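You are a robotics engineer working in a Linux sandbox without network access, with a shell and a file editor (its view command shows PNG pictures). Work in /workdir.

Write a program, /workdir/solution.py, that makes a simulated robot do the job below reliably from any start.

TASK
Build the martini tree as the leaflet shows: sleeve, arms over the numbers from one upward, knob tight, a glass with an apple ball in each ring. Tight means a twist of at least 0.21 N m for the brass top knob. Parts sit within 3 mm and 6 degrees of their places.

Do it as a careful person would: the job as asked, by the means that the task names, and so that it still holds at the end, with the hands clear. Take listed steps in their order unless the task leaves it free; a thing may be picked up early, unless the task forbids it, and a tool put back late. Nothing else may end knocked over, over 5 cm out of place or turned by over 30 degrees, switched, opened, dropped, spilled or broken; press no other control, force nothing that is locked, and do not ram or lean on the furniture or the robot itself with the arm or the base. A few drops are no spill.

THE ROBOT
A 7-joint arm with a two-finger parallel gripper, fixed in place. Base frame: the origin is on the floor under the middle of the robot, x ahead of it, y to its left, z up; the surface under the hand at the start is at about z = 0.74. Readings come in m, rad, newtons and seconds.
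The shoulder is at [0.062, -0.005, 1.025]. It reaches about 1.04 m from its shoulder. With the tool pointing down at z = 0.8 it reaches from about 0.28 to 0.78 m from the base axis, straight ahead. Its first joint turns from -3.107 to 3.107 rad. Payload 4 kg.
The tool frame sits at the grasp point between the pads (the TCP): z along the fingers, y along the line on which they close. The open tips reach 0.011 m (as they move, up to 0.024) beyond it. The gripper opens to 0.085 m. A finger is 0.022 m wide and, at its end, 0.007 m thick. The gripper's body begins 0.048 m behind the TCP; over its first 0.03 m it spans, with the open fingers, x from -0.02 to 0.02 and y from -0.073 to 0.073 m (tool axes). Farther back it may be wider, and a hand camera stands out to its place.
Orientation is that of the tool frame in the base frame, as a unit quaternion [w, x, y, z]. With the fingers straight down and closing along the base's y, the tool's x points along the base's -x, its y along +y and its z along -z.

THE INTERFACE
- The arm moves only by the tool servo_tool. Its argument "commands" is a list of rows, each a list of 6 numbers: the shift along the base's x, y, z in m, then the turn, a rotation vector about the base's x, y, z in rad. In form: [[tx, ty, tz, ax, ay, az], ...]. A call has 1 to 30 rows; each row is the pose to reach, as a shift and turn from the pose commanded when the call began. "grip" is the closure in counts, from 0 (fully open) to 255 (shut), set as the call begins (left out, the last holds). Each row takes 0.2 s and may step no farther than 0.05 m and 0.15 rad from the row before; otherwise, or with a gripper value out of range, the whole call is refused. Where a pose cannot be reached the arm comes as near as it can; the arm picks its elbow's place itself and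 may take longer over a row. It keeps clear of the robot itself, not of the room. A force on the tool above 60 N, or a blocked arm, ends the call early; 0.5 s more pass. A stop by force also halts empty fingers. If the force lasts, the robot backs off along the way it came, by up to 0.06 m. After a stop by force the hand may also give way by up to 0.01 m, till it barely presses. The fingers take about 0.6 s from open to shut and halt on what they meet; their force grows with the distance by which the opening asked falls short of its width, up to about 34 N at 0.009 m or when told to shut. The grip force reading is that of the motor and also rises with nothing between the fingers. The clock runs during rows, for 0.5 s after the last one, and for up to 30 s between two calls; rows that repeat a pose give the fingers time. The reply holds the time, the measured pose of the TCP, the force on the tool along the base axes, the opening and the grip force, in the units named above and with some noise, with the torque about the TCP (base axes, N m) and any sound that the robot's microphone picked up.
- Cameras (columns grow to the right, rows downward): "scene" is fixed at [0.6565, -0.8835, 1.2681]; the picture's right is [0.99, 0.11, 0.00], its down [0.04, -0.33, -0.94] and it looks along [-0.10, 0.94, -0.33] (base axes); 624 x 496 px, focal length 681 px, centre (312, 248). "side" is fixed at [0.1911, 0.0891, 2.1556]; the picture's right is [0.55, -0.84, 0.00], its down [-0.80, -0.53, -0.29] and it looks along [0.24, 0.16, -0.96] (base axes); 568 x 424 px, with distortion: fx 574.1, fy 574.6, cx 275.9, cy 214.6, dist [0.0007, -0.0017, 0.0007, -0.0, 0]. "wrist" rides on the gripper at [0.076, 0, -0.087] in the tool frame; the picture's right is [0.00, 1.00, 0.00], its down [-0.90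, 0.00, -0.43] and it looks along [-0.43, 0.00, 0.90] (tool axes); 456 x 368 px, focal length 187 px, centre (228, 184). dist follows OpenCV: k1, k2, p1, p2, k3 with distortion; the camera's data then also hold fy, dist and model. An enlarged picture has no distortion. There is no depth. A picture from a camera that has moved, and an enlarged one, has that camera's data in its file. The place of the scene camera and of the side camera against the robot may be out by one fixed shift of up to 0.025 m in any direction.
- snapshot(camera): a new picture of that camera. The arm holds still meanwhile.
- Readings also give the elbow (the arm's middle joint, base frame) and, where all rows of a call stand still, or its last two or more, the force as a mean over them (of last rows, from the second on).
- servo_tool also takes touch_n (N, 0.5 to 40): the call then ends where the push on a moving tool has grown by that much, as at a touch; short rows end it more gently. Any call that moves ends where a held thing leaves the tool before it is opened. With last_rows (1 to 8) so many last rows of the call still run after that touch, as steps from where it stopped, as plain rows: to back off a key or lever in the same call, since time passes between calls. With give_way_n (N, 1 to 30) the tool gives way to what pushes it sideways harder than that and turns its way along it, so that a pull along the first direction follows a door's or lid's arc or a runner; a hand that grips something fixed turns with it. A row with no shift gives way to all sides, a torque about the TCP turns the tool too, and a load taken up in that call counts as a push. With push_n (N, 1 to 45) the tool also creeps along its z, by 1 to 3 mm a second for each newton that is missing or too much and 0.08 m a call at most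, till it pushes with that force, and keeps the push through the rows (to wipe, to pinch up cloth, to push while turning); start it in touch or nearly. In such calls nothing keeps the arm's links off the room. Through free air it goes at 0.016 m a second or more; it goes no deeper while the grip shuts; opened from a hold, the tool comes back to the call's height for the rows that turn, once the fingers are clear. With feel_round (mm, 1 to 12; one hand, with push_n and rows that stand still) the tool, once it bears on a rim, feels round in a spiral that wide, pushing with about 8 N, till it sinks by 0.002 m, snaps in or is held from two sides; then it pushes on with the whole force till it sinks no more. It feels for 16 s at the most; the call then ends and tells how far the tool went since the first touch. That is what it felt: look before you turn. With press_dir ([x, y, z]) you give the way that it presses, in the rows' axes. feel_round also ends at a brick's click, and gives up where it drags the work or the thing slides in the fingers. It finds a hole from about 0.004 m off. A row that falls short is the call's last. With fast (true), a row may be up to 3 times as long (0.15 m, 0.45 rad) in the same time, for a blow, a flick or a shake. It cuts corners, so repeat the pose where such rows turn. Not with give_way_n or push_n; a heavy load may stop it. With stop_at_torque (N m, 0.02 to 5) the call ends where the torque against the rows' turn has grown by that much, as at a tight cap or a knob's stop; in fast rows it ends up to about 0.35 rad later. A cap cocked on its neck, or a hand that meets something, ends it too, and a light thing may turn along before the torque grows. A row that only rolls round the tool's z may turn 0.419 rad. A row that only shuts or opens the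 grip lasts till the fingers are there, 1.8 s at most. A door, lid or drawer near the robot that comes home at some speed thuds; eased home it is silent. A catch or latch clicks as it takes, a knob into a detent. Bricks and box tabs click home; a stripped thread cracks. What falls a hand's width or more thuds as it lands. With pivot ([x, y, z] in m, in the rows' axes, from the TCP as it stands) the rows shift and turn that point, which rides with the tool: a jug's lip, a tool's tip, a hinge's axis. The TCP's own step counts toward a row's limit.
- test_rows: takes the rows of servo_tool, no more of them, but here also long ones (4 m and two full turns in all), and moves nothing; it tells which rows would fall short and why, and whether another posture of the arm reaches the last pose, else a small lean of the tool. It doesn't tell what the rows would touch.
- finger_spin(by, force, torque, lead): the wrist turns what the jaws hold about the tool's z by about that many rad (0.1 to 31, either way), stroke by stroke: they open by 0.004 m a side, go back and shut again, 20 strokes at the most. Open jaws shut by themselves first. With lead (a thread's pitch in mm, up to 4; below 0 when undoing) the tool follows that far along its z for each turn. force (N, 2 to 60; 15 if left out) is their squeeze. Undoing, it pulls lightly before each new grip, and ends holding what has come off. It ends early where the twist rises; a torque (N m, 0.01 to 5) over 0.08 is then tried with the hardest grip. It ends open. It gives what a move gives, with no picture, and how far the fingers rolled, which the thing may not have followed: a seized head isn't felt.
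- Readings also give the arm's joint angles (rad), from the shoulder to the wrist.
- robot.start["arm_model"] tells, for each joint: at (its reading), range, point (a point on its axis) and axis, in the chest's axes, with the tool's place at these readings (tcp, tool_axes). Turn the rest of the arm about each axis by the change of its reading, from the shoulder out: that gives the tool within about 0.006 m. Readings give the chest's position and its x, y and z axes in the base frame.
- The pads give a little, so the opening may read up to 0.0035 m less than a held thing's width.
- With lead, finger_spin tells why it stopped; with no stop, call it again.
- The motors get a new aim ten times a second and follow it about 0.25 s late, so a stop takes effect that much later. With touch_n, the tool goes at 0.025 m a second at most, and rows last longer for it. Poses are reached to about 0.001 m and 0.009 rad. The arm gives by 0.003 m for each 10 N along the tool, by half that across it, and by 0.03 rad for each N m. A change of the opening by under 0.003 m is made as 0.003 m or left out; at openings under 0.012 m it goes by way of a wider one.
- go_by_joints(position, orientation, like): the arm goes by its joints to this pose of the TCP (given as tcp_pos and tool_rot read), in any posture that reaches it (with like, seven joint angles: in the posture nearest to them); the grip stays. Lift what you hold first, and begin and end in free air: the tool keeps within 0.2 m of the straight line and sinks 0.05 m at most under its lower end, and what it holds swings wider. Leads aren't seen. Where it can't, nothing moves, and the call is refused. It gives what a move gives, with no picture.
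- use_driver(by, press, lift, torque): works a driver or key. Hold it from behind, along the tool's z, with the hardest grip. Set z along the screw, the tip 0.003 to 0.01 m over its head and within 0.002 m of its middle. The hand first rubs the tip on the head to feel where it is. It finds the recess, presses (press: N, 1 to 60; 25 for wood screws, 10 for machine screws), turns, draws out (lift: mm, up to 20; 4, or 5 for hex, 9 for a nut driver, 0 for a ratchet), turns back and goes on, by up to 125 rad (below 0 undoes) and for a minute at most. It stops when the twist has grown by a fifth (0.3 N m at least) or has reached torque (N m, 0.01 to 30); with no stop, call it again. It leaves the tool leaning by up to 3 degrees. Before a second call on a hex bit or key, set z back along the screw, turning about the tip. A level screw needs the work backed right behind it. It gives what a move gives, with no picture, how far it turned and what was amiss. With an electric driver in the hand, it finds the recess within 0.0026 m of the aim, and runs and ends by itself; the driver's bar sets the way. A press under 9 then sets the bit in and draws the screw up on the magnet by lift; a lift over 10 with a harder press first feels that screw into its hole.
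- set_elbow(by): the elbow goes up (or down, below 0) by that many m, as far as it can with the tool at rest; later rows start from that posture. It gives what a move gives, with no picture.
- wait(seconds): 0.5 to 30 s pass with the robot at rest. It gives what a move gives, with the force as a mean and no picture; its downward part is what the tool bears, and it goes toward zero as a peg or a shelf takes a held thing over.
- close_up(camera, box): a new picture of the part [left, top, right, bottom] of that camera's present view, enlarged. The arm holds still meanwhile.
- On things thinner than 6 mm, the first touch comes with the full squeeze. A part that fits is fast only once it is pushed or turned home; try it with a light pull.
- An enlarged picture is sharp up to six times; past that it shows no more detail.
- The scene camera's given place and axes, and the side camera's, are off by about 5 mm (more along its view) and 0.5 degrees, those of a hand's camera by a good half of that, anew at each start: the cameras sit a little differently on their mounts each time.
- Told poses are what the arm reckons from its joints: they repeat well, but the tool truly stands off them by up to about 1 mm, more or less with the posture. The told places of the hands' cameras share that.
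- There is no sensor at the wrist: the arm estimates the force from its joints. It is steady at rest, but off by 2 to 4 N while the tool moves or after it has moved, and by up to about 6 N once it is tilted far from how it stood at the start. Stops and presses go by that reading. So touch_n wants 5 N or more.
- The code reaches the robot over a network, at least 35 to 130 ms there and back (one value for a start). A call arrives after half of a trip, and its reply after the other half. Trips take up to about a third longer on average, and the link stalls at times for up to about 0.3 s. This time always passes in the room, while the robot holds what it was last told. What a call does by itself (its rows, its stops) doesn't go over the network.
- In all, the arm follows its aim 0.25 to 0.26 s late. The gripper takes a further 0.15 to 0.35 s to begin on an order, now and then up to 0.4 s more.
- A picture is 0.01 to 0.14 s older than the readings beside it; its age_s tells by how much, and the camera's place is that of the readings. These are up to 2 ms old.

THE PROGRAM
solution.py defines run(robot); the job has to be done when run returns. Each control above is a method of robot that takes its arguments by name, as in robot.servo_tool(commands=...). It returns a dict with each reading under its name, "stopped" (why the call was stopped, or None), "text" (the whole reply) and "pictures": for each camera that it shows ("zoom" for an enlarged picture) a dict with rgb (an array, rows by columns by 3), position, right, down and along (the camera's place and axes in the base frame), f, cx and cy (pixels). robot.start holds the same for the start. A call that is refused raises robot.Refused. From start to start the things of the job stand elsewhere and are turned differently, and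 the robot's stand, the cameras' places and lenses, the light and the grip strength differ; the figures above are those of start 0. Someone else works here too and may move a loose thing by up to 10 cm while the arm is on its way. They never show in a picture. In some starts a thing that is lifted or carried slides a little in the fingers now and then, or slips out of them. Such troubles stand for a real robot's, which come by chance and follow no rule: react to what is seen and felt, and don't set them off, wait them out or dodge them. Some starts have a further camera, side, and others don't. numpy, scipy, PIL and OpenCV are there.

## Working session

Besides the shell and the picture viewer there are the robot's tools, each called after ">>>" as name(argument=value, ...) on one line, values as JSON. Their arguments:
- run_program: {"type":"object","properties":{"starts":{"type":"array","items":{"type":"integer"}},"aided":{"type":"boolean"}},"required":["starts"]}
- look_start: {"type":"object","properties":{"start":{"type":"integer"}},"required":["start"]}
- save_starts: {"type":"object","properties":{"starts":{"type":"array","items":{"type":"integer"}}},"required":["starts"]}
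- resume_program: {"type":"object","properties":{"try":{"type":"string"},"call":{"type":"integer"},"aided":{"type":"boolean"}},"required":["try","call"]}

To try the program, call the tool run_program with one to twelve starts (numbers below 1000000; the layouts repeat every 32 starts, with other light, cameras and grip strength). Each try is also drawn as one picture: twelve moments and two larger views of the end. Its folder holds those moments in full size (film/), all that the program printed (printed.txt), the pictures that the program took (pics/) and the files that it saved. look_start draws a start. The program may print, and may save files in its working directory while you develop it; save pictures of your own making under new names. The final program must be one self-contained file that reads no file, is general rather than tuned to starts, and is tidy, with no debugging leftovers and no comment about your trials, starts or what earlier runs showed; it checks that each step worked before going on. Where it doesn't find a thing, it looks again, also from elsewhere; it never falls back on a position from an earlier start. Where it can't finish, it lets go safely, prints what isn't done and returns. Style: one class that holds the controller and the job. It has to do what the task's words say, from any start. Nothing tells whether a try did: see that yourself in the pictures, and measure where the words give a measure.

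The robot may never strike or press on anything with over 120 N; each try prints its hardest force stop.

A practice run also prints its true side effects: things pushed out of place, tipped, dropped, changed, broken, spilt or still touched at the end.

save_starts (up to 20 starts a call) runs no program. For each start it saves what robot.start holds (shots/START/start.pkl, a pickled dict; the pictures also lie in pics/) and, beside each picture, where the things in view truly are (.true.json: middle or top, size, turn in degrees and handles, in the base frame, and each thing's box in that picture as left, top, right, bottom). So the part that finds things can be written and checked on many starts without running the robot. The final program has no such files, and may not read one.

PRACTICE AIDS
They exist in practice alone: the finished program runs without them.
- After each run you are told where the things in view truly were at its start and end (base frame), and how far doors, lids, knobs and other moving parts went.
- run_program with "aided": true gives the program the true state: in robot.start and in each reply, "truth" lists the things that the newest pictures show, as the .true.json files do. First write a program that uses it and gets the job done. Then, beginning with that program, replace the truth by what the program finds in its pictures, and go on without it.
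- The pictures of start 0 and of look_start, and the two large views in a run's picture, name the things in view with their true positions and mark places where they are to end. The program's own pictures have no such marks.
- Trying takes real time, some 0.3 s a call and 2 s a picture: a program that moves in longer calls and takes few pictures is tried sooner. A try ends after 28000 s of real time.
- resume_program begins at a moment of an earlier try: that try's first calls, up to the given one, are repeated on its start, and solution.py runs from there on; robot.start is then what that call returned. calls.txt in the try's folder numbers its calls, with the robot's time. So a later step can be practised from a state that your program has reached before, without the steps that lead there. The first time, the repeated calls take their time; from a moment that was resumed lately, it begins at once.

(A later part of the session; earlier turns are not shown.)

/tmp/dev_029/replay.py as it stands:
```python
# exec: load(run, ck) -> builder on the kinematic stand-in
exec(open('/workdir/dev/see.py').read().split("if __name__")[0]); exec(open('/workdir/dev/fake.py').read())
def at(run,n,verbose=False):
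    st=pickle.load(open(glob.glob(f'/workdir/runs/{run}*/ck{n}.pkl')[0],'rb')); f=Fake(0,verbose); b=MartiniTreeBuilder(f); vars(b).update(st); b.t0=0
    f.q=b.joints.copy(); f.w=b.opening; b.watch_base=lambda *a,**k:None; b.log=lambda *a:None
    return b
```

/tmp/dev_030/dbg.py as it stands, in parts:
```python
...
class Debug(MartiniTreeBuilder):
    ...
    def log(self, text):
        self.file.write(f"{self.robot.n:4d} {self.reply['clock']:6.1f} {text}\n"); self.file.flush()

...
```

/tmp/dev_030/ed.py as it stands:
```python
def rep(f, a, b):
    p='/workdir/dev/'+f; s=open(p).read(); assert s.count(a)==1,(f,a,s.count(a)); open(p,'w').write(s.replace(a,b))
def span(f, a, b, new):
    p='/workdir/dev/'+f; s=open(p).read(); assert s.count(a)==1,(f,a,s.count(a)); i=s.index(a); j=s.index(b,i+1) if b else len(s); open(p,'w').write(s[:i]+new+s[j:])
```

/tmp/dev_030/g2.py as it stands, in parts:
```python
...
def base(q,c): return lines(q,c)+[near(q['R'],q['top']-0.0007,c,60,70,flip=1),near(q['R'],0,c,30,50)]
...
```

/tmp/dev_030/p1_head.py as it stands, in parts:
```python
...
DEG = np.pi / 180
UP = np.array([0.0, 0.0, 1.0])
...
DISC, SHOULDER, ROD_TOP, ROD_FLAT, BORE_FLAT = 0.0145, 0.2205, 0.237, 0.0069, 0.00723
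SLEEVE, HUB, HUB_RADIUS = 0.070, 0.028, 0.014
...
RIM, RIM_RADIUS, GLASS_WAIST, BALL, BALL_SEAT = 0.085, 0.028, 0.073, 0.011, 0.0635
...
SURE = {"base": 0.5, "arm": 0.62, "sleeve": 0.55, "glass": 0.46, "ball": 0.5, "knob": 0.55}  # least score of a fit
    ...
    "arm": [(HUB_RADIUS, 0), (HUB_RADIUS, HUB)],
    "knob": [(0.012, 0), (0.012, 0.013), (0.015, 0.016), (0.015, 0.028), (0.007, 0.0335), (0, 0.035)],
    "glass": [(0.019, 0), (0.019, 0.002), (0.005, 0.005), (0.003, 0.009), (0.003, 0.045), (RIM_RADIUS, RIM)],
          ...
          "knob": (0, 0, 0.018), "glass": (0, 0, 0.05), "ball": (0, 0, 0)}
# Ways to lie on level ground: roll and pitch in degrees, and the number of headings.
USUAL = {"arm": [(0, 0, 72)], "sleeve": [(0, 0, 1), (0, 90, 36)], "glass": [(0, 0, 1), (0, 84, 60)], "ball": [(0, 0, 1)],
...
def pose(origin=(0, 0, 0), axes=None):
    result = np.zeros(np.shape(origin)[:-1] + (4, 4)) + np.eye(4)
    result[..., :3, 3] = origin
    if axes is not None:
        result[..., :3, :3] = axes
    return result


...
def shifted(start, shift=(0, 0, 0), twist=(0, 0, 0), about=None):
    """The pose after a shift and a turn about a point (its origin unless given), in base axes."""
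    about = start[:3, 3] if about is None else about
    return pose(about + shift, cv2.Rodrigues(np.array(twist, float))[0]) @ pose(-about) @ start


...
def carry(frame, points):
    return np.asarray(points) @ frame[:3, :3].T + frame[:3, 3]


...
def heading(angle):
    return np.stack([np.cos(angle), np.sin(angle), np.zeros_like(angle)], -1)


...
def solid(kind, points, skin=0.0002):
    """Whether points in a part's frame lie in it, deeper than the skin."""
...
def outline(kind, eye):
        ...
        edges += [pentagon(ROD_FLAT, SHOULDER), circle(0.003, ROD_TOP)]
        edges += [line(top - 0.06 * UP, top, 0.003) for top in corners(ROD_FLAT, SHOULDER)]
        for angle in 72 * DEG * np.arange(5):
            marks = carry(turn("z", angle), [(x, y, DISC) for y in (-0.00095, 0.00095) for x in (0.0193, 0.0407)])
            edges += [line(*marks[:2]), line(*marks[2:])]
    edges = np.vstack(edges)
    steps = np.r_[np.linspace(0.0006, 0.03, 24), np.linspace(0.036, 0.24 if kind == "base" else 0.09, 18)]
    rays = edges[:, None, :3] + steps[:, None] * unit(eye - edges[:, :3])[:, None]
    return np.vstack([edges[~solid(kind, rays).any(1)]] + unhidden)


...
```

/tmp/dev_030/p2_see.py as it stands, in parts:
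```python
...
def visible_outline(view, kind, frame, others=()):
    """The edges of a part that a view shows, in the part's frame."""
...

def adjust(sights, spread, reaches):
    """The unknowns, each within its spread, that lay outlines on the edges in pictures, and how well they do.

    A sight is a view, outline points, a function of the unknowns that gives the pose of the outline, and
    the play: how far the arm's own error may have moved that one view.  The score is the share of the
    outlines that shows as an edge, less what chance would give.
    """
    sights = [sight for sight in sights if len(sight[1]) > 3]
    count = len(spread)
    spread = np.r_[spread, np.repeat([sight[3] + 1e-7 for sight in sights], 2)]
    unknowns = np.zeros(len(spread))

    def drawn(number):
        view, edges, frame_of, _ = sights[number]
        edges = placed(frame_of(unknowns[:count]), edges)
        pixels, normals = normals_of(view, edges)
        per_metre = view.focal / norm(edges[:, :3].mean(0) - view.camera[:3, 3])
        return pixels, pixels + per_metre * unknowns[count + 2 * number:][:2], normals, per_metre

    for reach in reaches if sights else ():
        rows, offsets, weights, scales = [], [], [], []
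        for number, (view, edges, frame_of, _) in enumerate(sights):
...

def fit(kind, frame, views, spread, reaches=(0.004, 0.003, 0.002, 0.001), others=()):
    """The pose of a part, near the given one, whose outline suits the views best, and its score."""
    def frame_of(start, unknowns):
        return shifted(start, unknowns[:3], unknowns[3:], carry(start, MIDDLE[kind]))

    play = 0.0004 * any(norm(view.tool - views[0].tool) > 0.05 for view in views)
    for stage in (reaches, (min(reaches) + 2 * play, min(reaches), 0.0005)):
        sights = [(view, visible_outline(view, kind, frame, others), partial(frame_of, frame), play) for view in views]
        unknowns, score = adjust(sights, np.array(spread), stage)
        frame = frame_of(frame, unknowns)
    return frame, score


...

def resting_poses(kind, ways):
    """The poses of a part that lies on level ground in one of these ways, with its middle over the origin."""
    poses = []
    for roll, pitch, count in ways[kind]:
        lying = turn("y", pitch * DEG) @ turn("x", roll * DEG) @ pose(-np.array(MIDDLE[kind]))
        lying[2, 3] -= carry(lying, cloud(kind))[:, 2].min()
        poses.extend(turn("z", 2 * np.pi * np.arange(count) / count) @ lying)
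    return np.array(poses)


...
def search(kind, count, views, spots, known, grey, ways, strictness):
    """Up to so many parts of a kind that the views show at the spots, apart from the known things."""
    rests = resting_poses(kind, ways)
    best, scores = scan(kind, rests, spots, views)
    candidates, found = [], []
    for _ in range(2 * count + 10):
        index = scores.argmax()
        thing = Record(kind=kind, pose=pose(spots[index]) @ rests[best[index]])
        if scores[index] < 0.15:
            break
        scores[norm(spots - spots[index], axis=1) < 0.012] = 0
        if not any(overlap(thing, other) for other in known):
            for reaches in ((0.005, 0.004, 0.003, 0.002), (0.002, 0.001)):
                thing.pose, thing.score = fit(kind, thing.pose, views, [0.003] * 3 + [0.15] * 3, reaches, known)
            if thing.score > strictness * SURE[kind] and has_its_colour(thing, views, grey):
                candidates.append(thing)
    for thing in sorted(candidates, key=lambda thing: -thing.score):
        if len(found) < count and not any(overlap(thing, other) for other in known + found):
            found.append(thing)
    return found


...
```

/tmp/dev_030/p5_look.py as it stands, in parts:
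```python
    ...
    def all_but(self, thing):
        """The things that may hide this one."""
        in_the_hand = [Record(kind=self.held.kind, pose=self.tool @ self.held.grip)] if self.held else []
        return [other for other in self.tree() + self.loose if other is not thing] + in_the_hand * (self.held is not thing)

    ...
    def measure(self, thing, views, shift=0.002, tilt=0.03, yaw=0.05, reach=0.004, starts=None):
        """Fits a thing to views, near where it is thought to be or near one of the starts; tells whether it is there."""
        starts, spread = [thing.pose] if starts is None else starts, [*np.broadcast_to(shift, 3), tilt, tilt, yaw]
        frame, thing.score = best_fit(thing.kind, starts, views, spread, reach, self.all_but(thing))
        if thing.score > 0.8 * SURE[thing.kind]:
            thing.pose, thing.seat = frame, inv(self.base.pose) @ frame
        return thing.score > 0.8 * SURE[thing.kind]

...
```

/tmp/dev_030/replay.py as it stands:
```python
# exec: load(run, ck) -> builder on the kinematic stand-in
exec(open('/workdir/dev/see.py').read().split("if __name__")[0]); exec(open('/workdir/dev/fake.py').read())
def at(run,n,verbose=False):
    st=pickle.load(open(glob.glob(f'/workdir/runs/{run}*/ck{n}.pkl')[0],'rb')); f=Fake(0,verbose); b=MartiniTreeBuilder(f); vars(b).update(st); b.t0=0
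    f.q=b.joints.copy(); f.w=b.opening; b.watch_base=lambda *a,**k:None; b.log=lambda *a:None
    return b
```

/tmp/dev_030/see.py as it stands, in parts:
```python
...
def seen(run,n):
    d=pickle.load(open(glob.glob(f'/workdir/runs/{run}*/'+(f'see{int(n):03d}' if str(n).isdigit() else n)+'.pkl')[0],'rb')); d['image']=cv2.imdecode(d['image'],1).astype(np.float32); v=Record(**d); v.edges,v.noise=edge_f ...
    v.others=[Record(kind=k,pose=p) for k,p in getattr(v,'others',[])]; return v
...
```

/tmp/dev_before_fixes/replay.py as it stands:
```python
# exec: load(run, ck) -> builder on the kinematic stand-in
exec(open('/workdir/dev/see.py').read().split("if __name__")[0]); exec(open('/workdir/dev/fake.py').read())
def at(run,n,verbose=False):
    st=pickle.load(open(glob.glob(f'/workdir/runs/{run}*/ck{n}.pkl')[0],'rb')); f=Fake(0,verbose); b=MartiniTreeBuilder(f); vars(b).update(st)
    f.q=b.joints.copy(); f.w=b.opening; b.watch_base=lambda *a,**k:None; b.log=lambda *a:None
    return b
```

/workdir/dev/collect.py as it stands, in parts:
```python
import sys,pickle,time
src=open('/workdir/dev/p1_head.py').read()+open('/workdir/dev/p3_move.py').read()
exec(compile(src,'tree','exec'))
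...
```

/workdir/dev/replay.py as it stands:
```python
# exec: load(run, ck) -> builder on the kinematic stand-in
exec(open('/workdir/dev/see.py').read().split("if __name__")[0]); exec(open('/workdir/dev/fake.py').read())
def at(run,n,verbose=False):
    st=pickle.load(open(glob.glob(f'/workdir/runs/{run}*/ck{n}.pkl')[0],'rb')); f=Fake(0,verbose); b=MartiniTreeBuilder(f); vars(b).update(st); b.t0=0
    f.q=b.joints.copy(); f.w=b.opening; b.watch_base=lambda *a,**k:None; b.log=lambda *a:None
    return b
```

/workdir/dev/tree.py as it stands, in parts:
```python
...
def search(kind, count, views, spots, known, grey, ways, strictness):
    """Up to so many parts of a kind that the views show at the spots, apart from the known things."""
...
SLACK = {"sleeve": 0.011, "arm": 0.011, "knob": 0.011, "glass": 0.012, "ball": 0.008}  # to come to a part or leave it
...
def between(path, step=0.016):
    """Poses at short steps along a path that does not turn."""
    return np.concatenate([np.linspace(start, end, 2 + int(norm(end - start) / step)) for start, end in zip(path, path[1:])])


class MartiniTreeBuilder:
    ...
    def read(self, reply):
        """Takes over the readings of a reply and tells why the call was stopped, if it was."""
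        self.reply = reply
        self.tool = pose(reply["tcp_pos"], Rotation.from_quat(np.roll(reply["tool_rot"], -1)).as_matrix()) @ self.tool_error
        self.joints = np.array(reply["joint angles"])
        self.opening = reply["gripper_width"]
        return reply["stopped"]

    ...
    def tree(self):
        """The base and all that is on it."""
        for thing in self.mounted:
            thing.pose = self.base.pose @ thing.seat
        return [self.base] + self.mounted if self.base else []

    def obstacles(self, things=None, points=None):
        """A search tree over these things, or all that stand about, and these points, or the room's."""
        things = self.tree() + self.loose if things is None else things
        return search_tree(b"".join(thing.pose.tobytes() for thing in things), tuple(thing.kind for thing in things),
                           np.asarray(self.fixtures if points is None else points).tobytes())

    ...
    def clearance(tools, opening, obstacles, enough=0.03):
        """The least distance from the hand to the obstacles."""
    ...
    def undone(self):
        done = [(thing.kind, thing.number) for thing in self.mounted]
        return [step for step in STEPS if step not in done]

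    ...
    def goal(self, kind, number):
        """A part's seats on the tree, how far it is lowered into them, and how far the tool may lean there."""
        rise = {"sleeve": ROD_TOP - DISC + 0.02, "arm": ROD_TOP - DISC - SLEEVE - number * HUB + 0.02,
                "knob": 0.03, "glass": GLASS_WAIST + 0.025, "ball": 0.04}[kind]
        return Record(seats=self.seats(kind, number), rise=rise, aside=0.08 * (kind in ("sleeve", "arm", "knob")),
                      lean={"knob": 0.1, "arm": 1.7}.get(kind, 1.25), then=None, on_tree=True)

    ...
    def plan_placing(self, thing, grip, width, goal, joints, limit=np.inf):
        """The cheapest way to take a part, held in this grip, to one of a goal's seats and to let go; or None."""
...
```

View /workdir/dev/t.png

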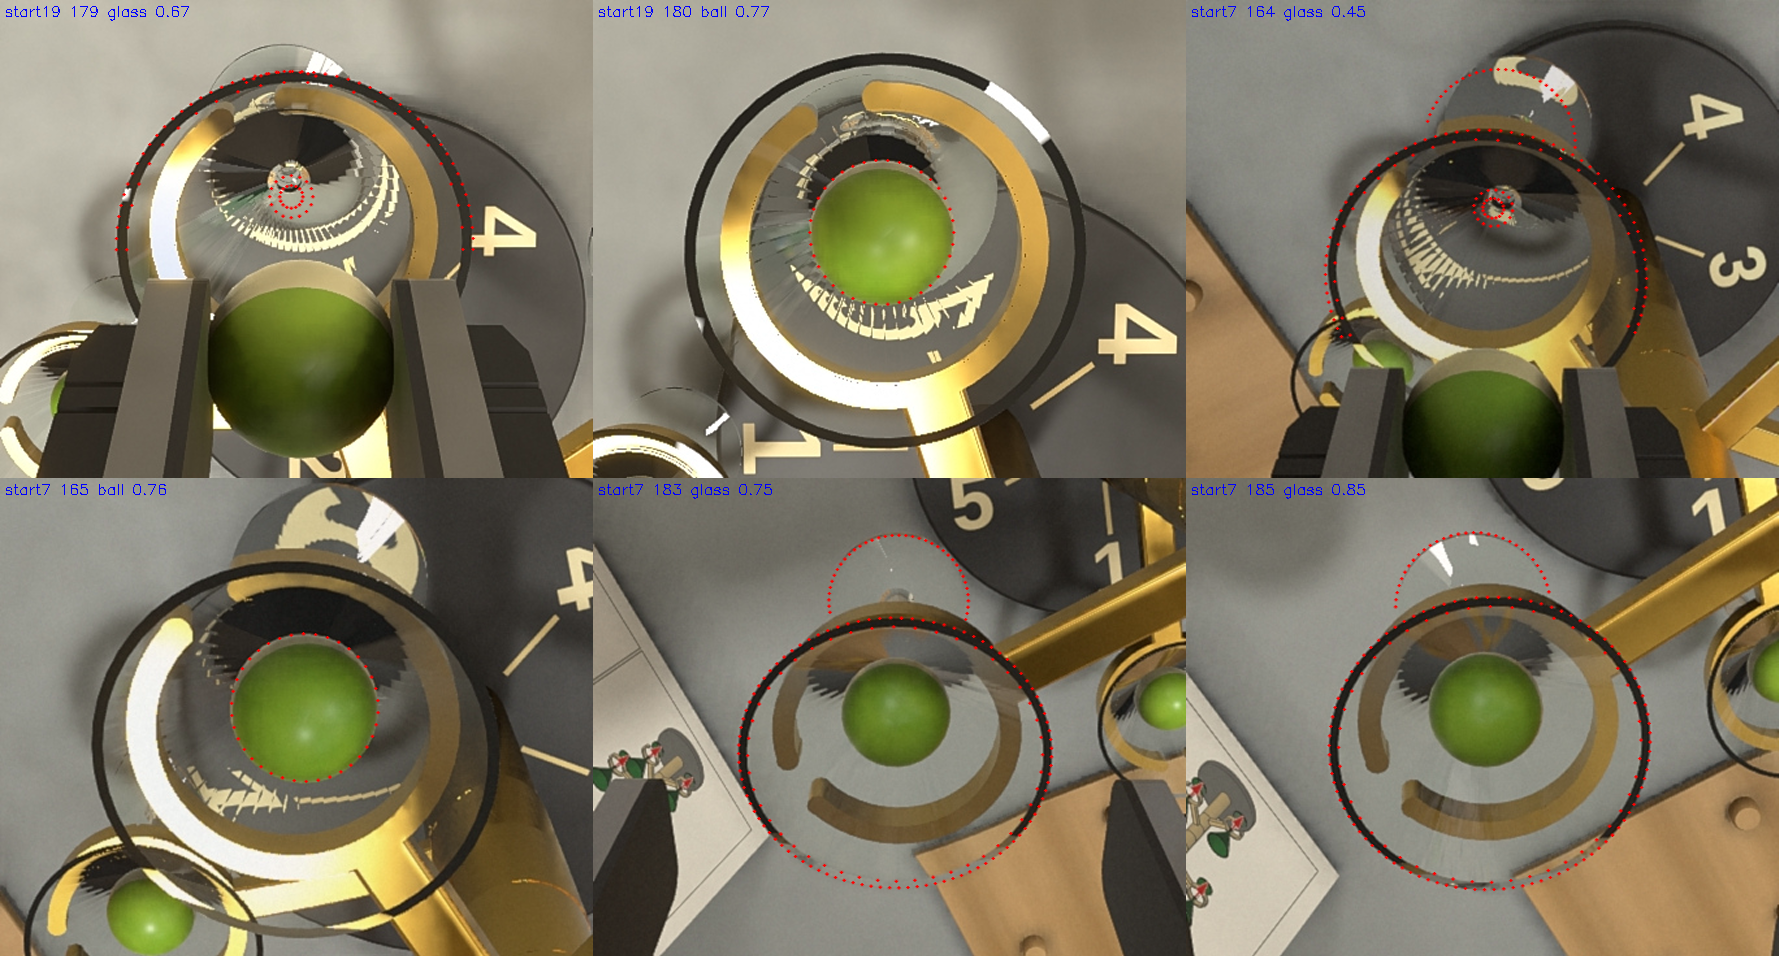

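```bash
cd /workdir; export OMP_NUM_THREADS=1; cat > dev/t_a.py <<'EOF'
exec(open('/workdir/dev/replay.py').read())
import re
for r in sys.argv[1:]:
    out=[]
    for l in open(f'/workdir/runs/{r}/log.txt'):
        m=re.search(r'CHECKPOINT ck(\d+) STEP (ball|glass) (\d) held',l)
        if m:
            b=at(r,m.group(1)); t=b.held; kind,n=b.undone()[0]
            if t.kind!=kind: continue
            p=b.plan_placing(t,t.grip,t.width,b.goal(kind,n),b.joints)
            if not p: continue
            tools=between(p.path,0.004); cl=[(b.clearance(tools,t.width+SLACK[kind],b.obstacles([o],[]))*1000,o.kind[0]+str(getattr(o,'number',''))) for o in b.tree() if not (o.kind=='glass' and o.number==n)]
            out.append(f"{kind[0]}{n} lean{np.degrees(np.arccos(-p.path[3][2,2])):.0f} "+' '.join(f'{k}:{c:.0f}' for c,k in sorted(cl)[:3] if c<12))
    print(r[4:],' | '.join(out))
EOF
python dev/t_a.py 030_start19 030_start7 030_start15 030_start16 030_start11 030_start13
```

```text
start19 g0 lean1  | g1 lean0 k0:3 a4:5 a3:5 | g2 lean1  | g3 lean12 a3:11 k0:12 | g4 lean37 k0:8 a4:10 | b0 lean0 g4:3 | b1 lean0  | b2 lean0  | b3 lean0  | b4 lean15 
start7 g0 lean0 a0:12 | g1 lean1 a1:12 | g2 lean1 a2:9 | g3 lean36 a3:5 k0:11 | g4 lean60 a4:7 | b0 lean0 g4:3 k0:5 a4:5 | b1 lean0  | b2 lean0 k0:6 | b3 lean0  | b4 lean0 
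start15 g0 lean1 a0:11 | g1 lean1 a1:8 k0:9 a4:10 | g2 lean1 k0:4 a2:12 | g3 lean12 k0:7 a3:11 | g4 lean24 a4:10 | b0 lean0 g4:7 k0:7 a4:8 | b1 lean0 k0:4 | b2 lean0 k0:3 a4:12 | b3 lean15  | b4 lean15 
start16 g0 lean49 a4:6 a0:8 | g1 lean24 k0:6 a1:7 a4:7 | g2 lean0 k0:7 a2:11 | g3 lean24 a3:8 | g4 lean11 a4:10 | b0 lean15 a4:3 g4:4 a3:9 | b1 lean15 k0:4 | b2 lean0 k0:5 | b3 lean0  | b4 lean15 
start11 g0 lean1 k0:7 a4:7 a3:8 | g1 lean0 a1:11 | g1 lean0 a1:10 | g1 lean0 a1:10 | g1 lean1  | g2 lean12 a2:11 | g3 lean0 a3:12 | g4 lean24 a4:9 | b0 lean0 g4:8 a4:11 k0:11 | b1 lean0  | b2 lean15 k0:5 | b3 lean0  | b4 lean0 
start13 g0 lean0 a0:12 | g1 lean0 a1:10 | g2 lean1 a2:12 | g3 lean24 k0:10 a3:11 | g4 lean12 a4:10 k0:12 | b0 lean0 k0:5 a4:6 a3:6 | b1 lean0  | b2 lean0 k0:10 | b3 lean0  | b4 lean0 
```

```bash
cd /workdir; cat > /tmp/e3.py <<'EOF'
exec(open('/workdir/dev/ed.py').read())
# --- anchored fits
rep('p2_see.py','def adjust(sights, spread, reaches):','def adjust(sights, spread, reaches, start=0):')
rep('p2_see.py','''    unknowns = np.zeros(len(spread))

    def drawn''','''    unknowns = np.zeros(len(spread))
    unknowns[:count] = start

    def drawn''')
span('p2_see.py','def fit(kind, frame','def resting_poses','''def fit(kind, expected, views, stages, others, start=np.zeros(6)):
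    """Lays a part's outline on the views, in stages that each give the spread of shift and turn, and the reaches."""
    def frame_of(unknowns):
        return shifted(expected, unknowns[:3], unknowns[3:], carry(expected, PIVOT[kind] * UP))

    play = 0.0004 * any(norm(view.tool - views[0].tool) > 0.05 for view in views)
    spread, reaches = stages[-1]
    for spread, reaches in [*stages, (spread, (min(reaches) + 2 * play, min(reaches), 0.0005))]:
        sights = [(view, visible_outline(view, kind, frame_of(start), others), frame_of, play) for view in views]
        start, score = adjust(sights, np.array(spread), reaches, start)
    return Record(pose=frame_of(start), score=score, expected=expected, change=start)


def best_fit(kind, expected, views, spread, reach, others):
    """The best fit near any of the expected poses, of which the first is the most likely.

    As a fit can catch on the wrong one of two close edges, it is tried in several ways and from several places.
    """
    def merit(found):
        return found.score - 0.004 * ((found.change / spread) ** 2).sum() - 0.08 * (found.expected is not first)

    first, *further = expected
    narrow, wide = (spread, (0.001, 0.0007)), (spread, np.geomspace(reach, 0.001, 5))
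    untilted = np.minimum(spread, (1, 1, 1, 0.001, 0.001, 1)), wide[1]
    ways = [(first, [narrow]), (first, [untilted, narrow])] + [(frame, [wide, narrow]) for frame in (first, *further)]
    best = max((fit(kind, frame, views, stages, others) for frame, stages in ways), key=merit)
    hops = np.c_[0.0016 * heading(np.arange(6) * 60 * DEG) @ views[0].camera[:3, :3].T, np.zeros((6, 3))]
    return max([best] + [fit(kind, best.expected, views, [narrow], others, best.change + hop) for hop in hops], key=merit)


''')
rep('p2_see.py','''            for reaches in ((0.005, 0.004, 0.003, 0.002), (0.002, 0.001)):
                thing.pose, thing.score = fit(kind, thing.pose, views, [0.003] * 3 + [0.15] * 3, reaches, known)
''','''            for reaches in ((0.005, 0.004, 0.003, 0.002), (0.002, 0.001)):
                fitted = fit(kind, thing.pose, views, [([0.003] * 3 + [0.15] * 3, reaches)], known)
                thing.pose, thing.score = fitted.pose, fitted.score
''')
rep('p1_head.py','# Ways to lie on level','PIVOT = {"base": DISC, "sleeve": SLEEVE / 2, "arm": HUB / 2, "knob": 0.018, "glass": GLASS_WAIST, "ball": 0}  # of a fit\n# Ways to lie on level')
span('p5_look.py','        starts, spread = [thing.pose]','        return thing.score > 0.8','''        spread = np.r_[np.broadcast_to(shift, 3), tilt, tilt, yaw]
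        found = best_fit(thing.kind, [thing.pose] if starts is None else starts, views, spread, reach, self.all_but(thing))
        thing.score = found.score
        if thing.score > 0.8 * SURE[thing.kind]:
            thing.pose, thing.seat = found.pose, inv(self.base.pose) @ found.pose
''')
# --- knob outline
rep('p1_head.py','(0.015, 0.028), (0.007, 0.0335)','(0.01485, 0.028), (0.007, 0.0335)')
rep('p1_head.py','''    return np.vstack([edges[~solid(kind, rays).any(1)]] + unhidden)''','''    hidden = solid(kind, rays).any(1)
    if kind == "knob" and eye[2] > 0.04:  # from above it shows no creases, only its contour
        hidden |= solid(kind, 2 * edges[:, None, :3] - rays).any(1)
    return np.vstack([edges[~hidden]] + unhidden)''')
EOF
python /tmp/e3.py; export OMP_NUM_THREADS=1; cat > dev/t_b.py <<'EOF'
exec(open('/workdir/dev/see.py').read().split("if __name__")[0])
import re
def refit(v,shift=0.002,tilt=0.03,yaw=0.05,reach=0.004,starts=None):
    return best_fit(v.kind,[v.before] if starts is None else starts,[v],np.r_[np.broadcast_to(shift,3),tilt,tilt,yaw],reach,v.others)
def sights(prefix,pat):
    for d in sorted(glob.glob(f'/workdir/runs/{prefix}*')):
        L=open(d+'/log.txt').read().splitlines()
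        for i,l in enumerate(L):
            m=re.search(r'SEE (\d+) (\S+) ',l)
            if m and re.fullmatch(pat,m.group(2)): yield d.split('/')[-1],int(m.group(1)),m.group(2),l
if __name__=='__main__':
    last=None
    for r,n,name,l in sights(sys.argv[1],sys.argv[2]):
        v=seen(r+'/../'+r,n) if 0 else seen(r,n); a,k=v.args; f=refit(v,*a,**k)
        if r!=last: print('\n'+r[4:],end=': '); last=r
        print(f"{n}{'h'*('held' in name)} {v.score:.2f}>{f.score:.2f} z{v.after[2,3]*1000:.1f}>{f.pose[2,3]*1000:.1f} t{np.degrees(np.arccos(min(1,f.pose[2,2]))):.0f}",end='; ')
EOF
sed -i "s#glob.glob(f'/workdir/runs/{run}\*/'+#glob.glob(f'/workdir/runs/{run}'+('/' if os.path.isdir(f'/workdir/runs/{run}') else '*/')+#" dev/see.py; python dev/t_b.py 030_start1 'knob.*'
```

```text
start11: 10 0.78>0.77 z747.6>747.7 t1; 51 0.66>0.72 z745.6>747.0 t1; 52 0.63>0.70 z746.0>746.4 t0; 53h 0.63>0.79 z827.4>827.7 t0; 54h 0.56>0.70 z1006.4>1006.9 t1; 56h 0.55>0.72 z1007.3>1007.6 t1; 57h 0.52>0.66 z981.1>981.3 t0; 58h 0.54>0.66 z984.9>981.3 t0; 59h 0.61>0.56 z800.3>800.8 t0; 60 0.38>0.40 z742.6>742.7 t1; 61 0.38>0.37 z742.6>742.2 t0; 68 0.06>0.38 z965.1>964.9 t0; 69 0.13>0.14 z969.1>969.0 t0; 70 0.02>0.14 z973.1>973.2 t0; 71 0.69>0.73 z737.6>739.4 t1; 72 0.67>0.74 z738.3>738.8 t0; 73h 0.67>0.80 z818.8>819.3 t0; 74h 0.68>0.80 z1008.6>1008.7 t0; 76h 0.67>0.79 z1006.5>1007.7 t0; 77h 0.66>0.73 z981.9>982.2 t1; 78 0.74>0.77 z963.4>964.0 t0; 
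start13: 50 0.80>0.83 z747.2>747.2 t1; 59 0.80>0.84 z747.1>747.2 t1; 76 0.77>0.78 z745.6>746.9 t1; 77 0.79>0.78 z746.0>746.4 t0; 78h 0.72>0.80 z827.1>827.2 t1; 79h 0.69>0.71 z1006.0>1006.6 t1; 81h 0.67>0.76 z1007.2>1007.5 t1; 82h 0.63>0.72 z980.9>981.6 t0; 83 0.87>0.81 z962.4>963.9 t0; 
start15: 55 0.66>0.74 z744.8>746.2 t1; 56 0.69>0.74 z745.8>746.0 t0; 57h 0.62>0.78 z825.9>826.2 t0; 58h 0.50>0.63 z1006.4>1006.7 t1; 59h 0.61>0.63 z1010.1>1006.7 t1; 60h 0.60>0.65 z799.3>799.9 t0; 61 0.30>0.40 z743.7>743.1 t1; 62 0.31>0.41 z743.7>743.9 t2; 69 0.08>0.08 z964.1>963.9 t0; 70 0.05>0.01 z968.1>968.2 t0; 71 0.01>0.03 z972.1>972.2 t0; 72 0.71>0.77 z736.9>738.2 t0; 73 0.66>0.73 z737.5>737.9 t0; 74h 0.66>0.79 z818.0>819.2 t0; 75h 0.61>0.76 z1006.9>1007.1 t2; 77h 0.55>0.69 z1006.9>1007.4 t1; 78h 0.57>0.60 z980.1>981.0 t1; 79 0.79>0.79 z961.7>963.5 t0; 
start16: 57 0.81>0.79 z745.0>746.2 t1; 58 0.81>0.80 z745.5>746.0 t0; 59h 0.74>0.82 z825.6>825.8 t0; 60h 0.75>0.78 z1006.3>1006.9 t0; 62h 0.76>0.81 z1006.1>1006.6 t0; 63h 0.71>0.71 z981.1>981.4 t0; 64 0.84>0.80 z961.8>963.2 t0; 
start18: 36 0.76>0.77 z747.5>747.5 t1; 53 0.71>0.75 z745.4>747.0 t0; 54 0.68>0.71 z746.3>746.8 t0; 55h 0.68>0.82 z825.6>826.8 t0; 56h 0.65>0.76 z1006.7>1007.4 t1; 58h 0.65>0.73 z1007.4>1008.1 t2; 59h 0.64>0.74 z981.2>982.0 t2; 66 0.58>0.74 z966.4>965.4 t0; 67 0.66>0.72 z970.0>968.9 t0; 68 0.61>0.64 z971.7>972.7 t0; 69 0.77>0.86 z969.1>970.1 t0; 70 0.71>0.82 z969.9>970.2 t0; 71 0.76>0.75 z962.6>964.1 t0; 
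start19: 54 0.81>0.80 z747.7>748.0 t1; 63 0.82>0.82 z745.5>746.8 t0; 64 0.79>0.81 z746.3>746.7 t0; 65h 0.78>0.81 z827.1>827.5 t1; 66h 0.72>0.81 z1007.4>1007.5 t0; 68h 0.71>0.80 z1005.7>1005.9 t1; 69h 0.70>0.78 z980.1>980.3 t1; 70 0.84>0.84 z963.1>963.3 t0; 
```

```bash
cd /workdir && wc -l dev/p*.py
```

```text
   408 dev/p1_head.py
   434 dev/p2_see.py
    66 dev/p3_grip.py
   202 dev/p4_move.py
   215 dev/p5_look.py
   159 dev/p6_plan.py
   325 dev/p7_job.py
  1809 total
```

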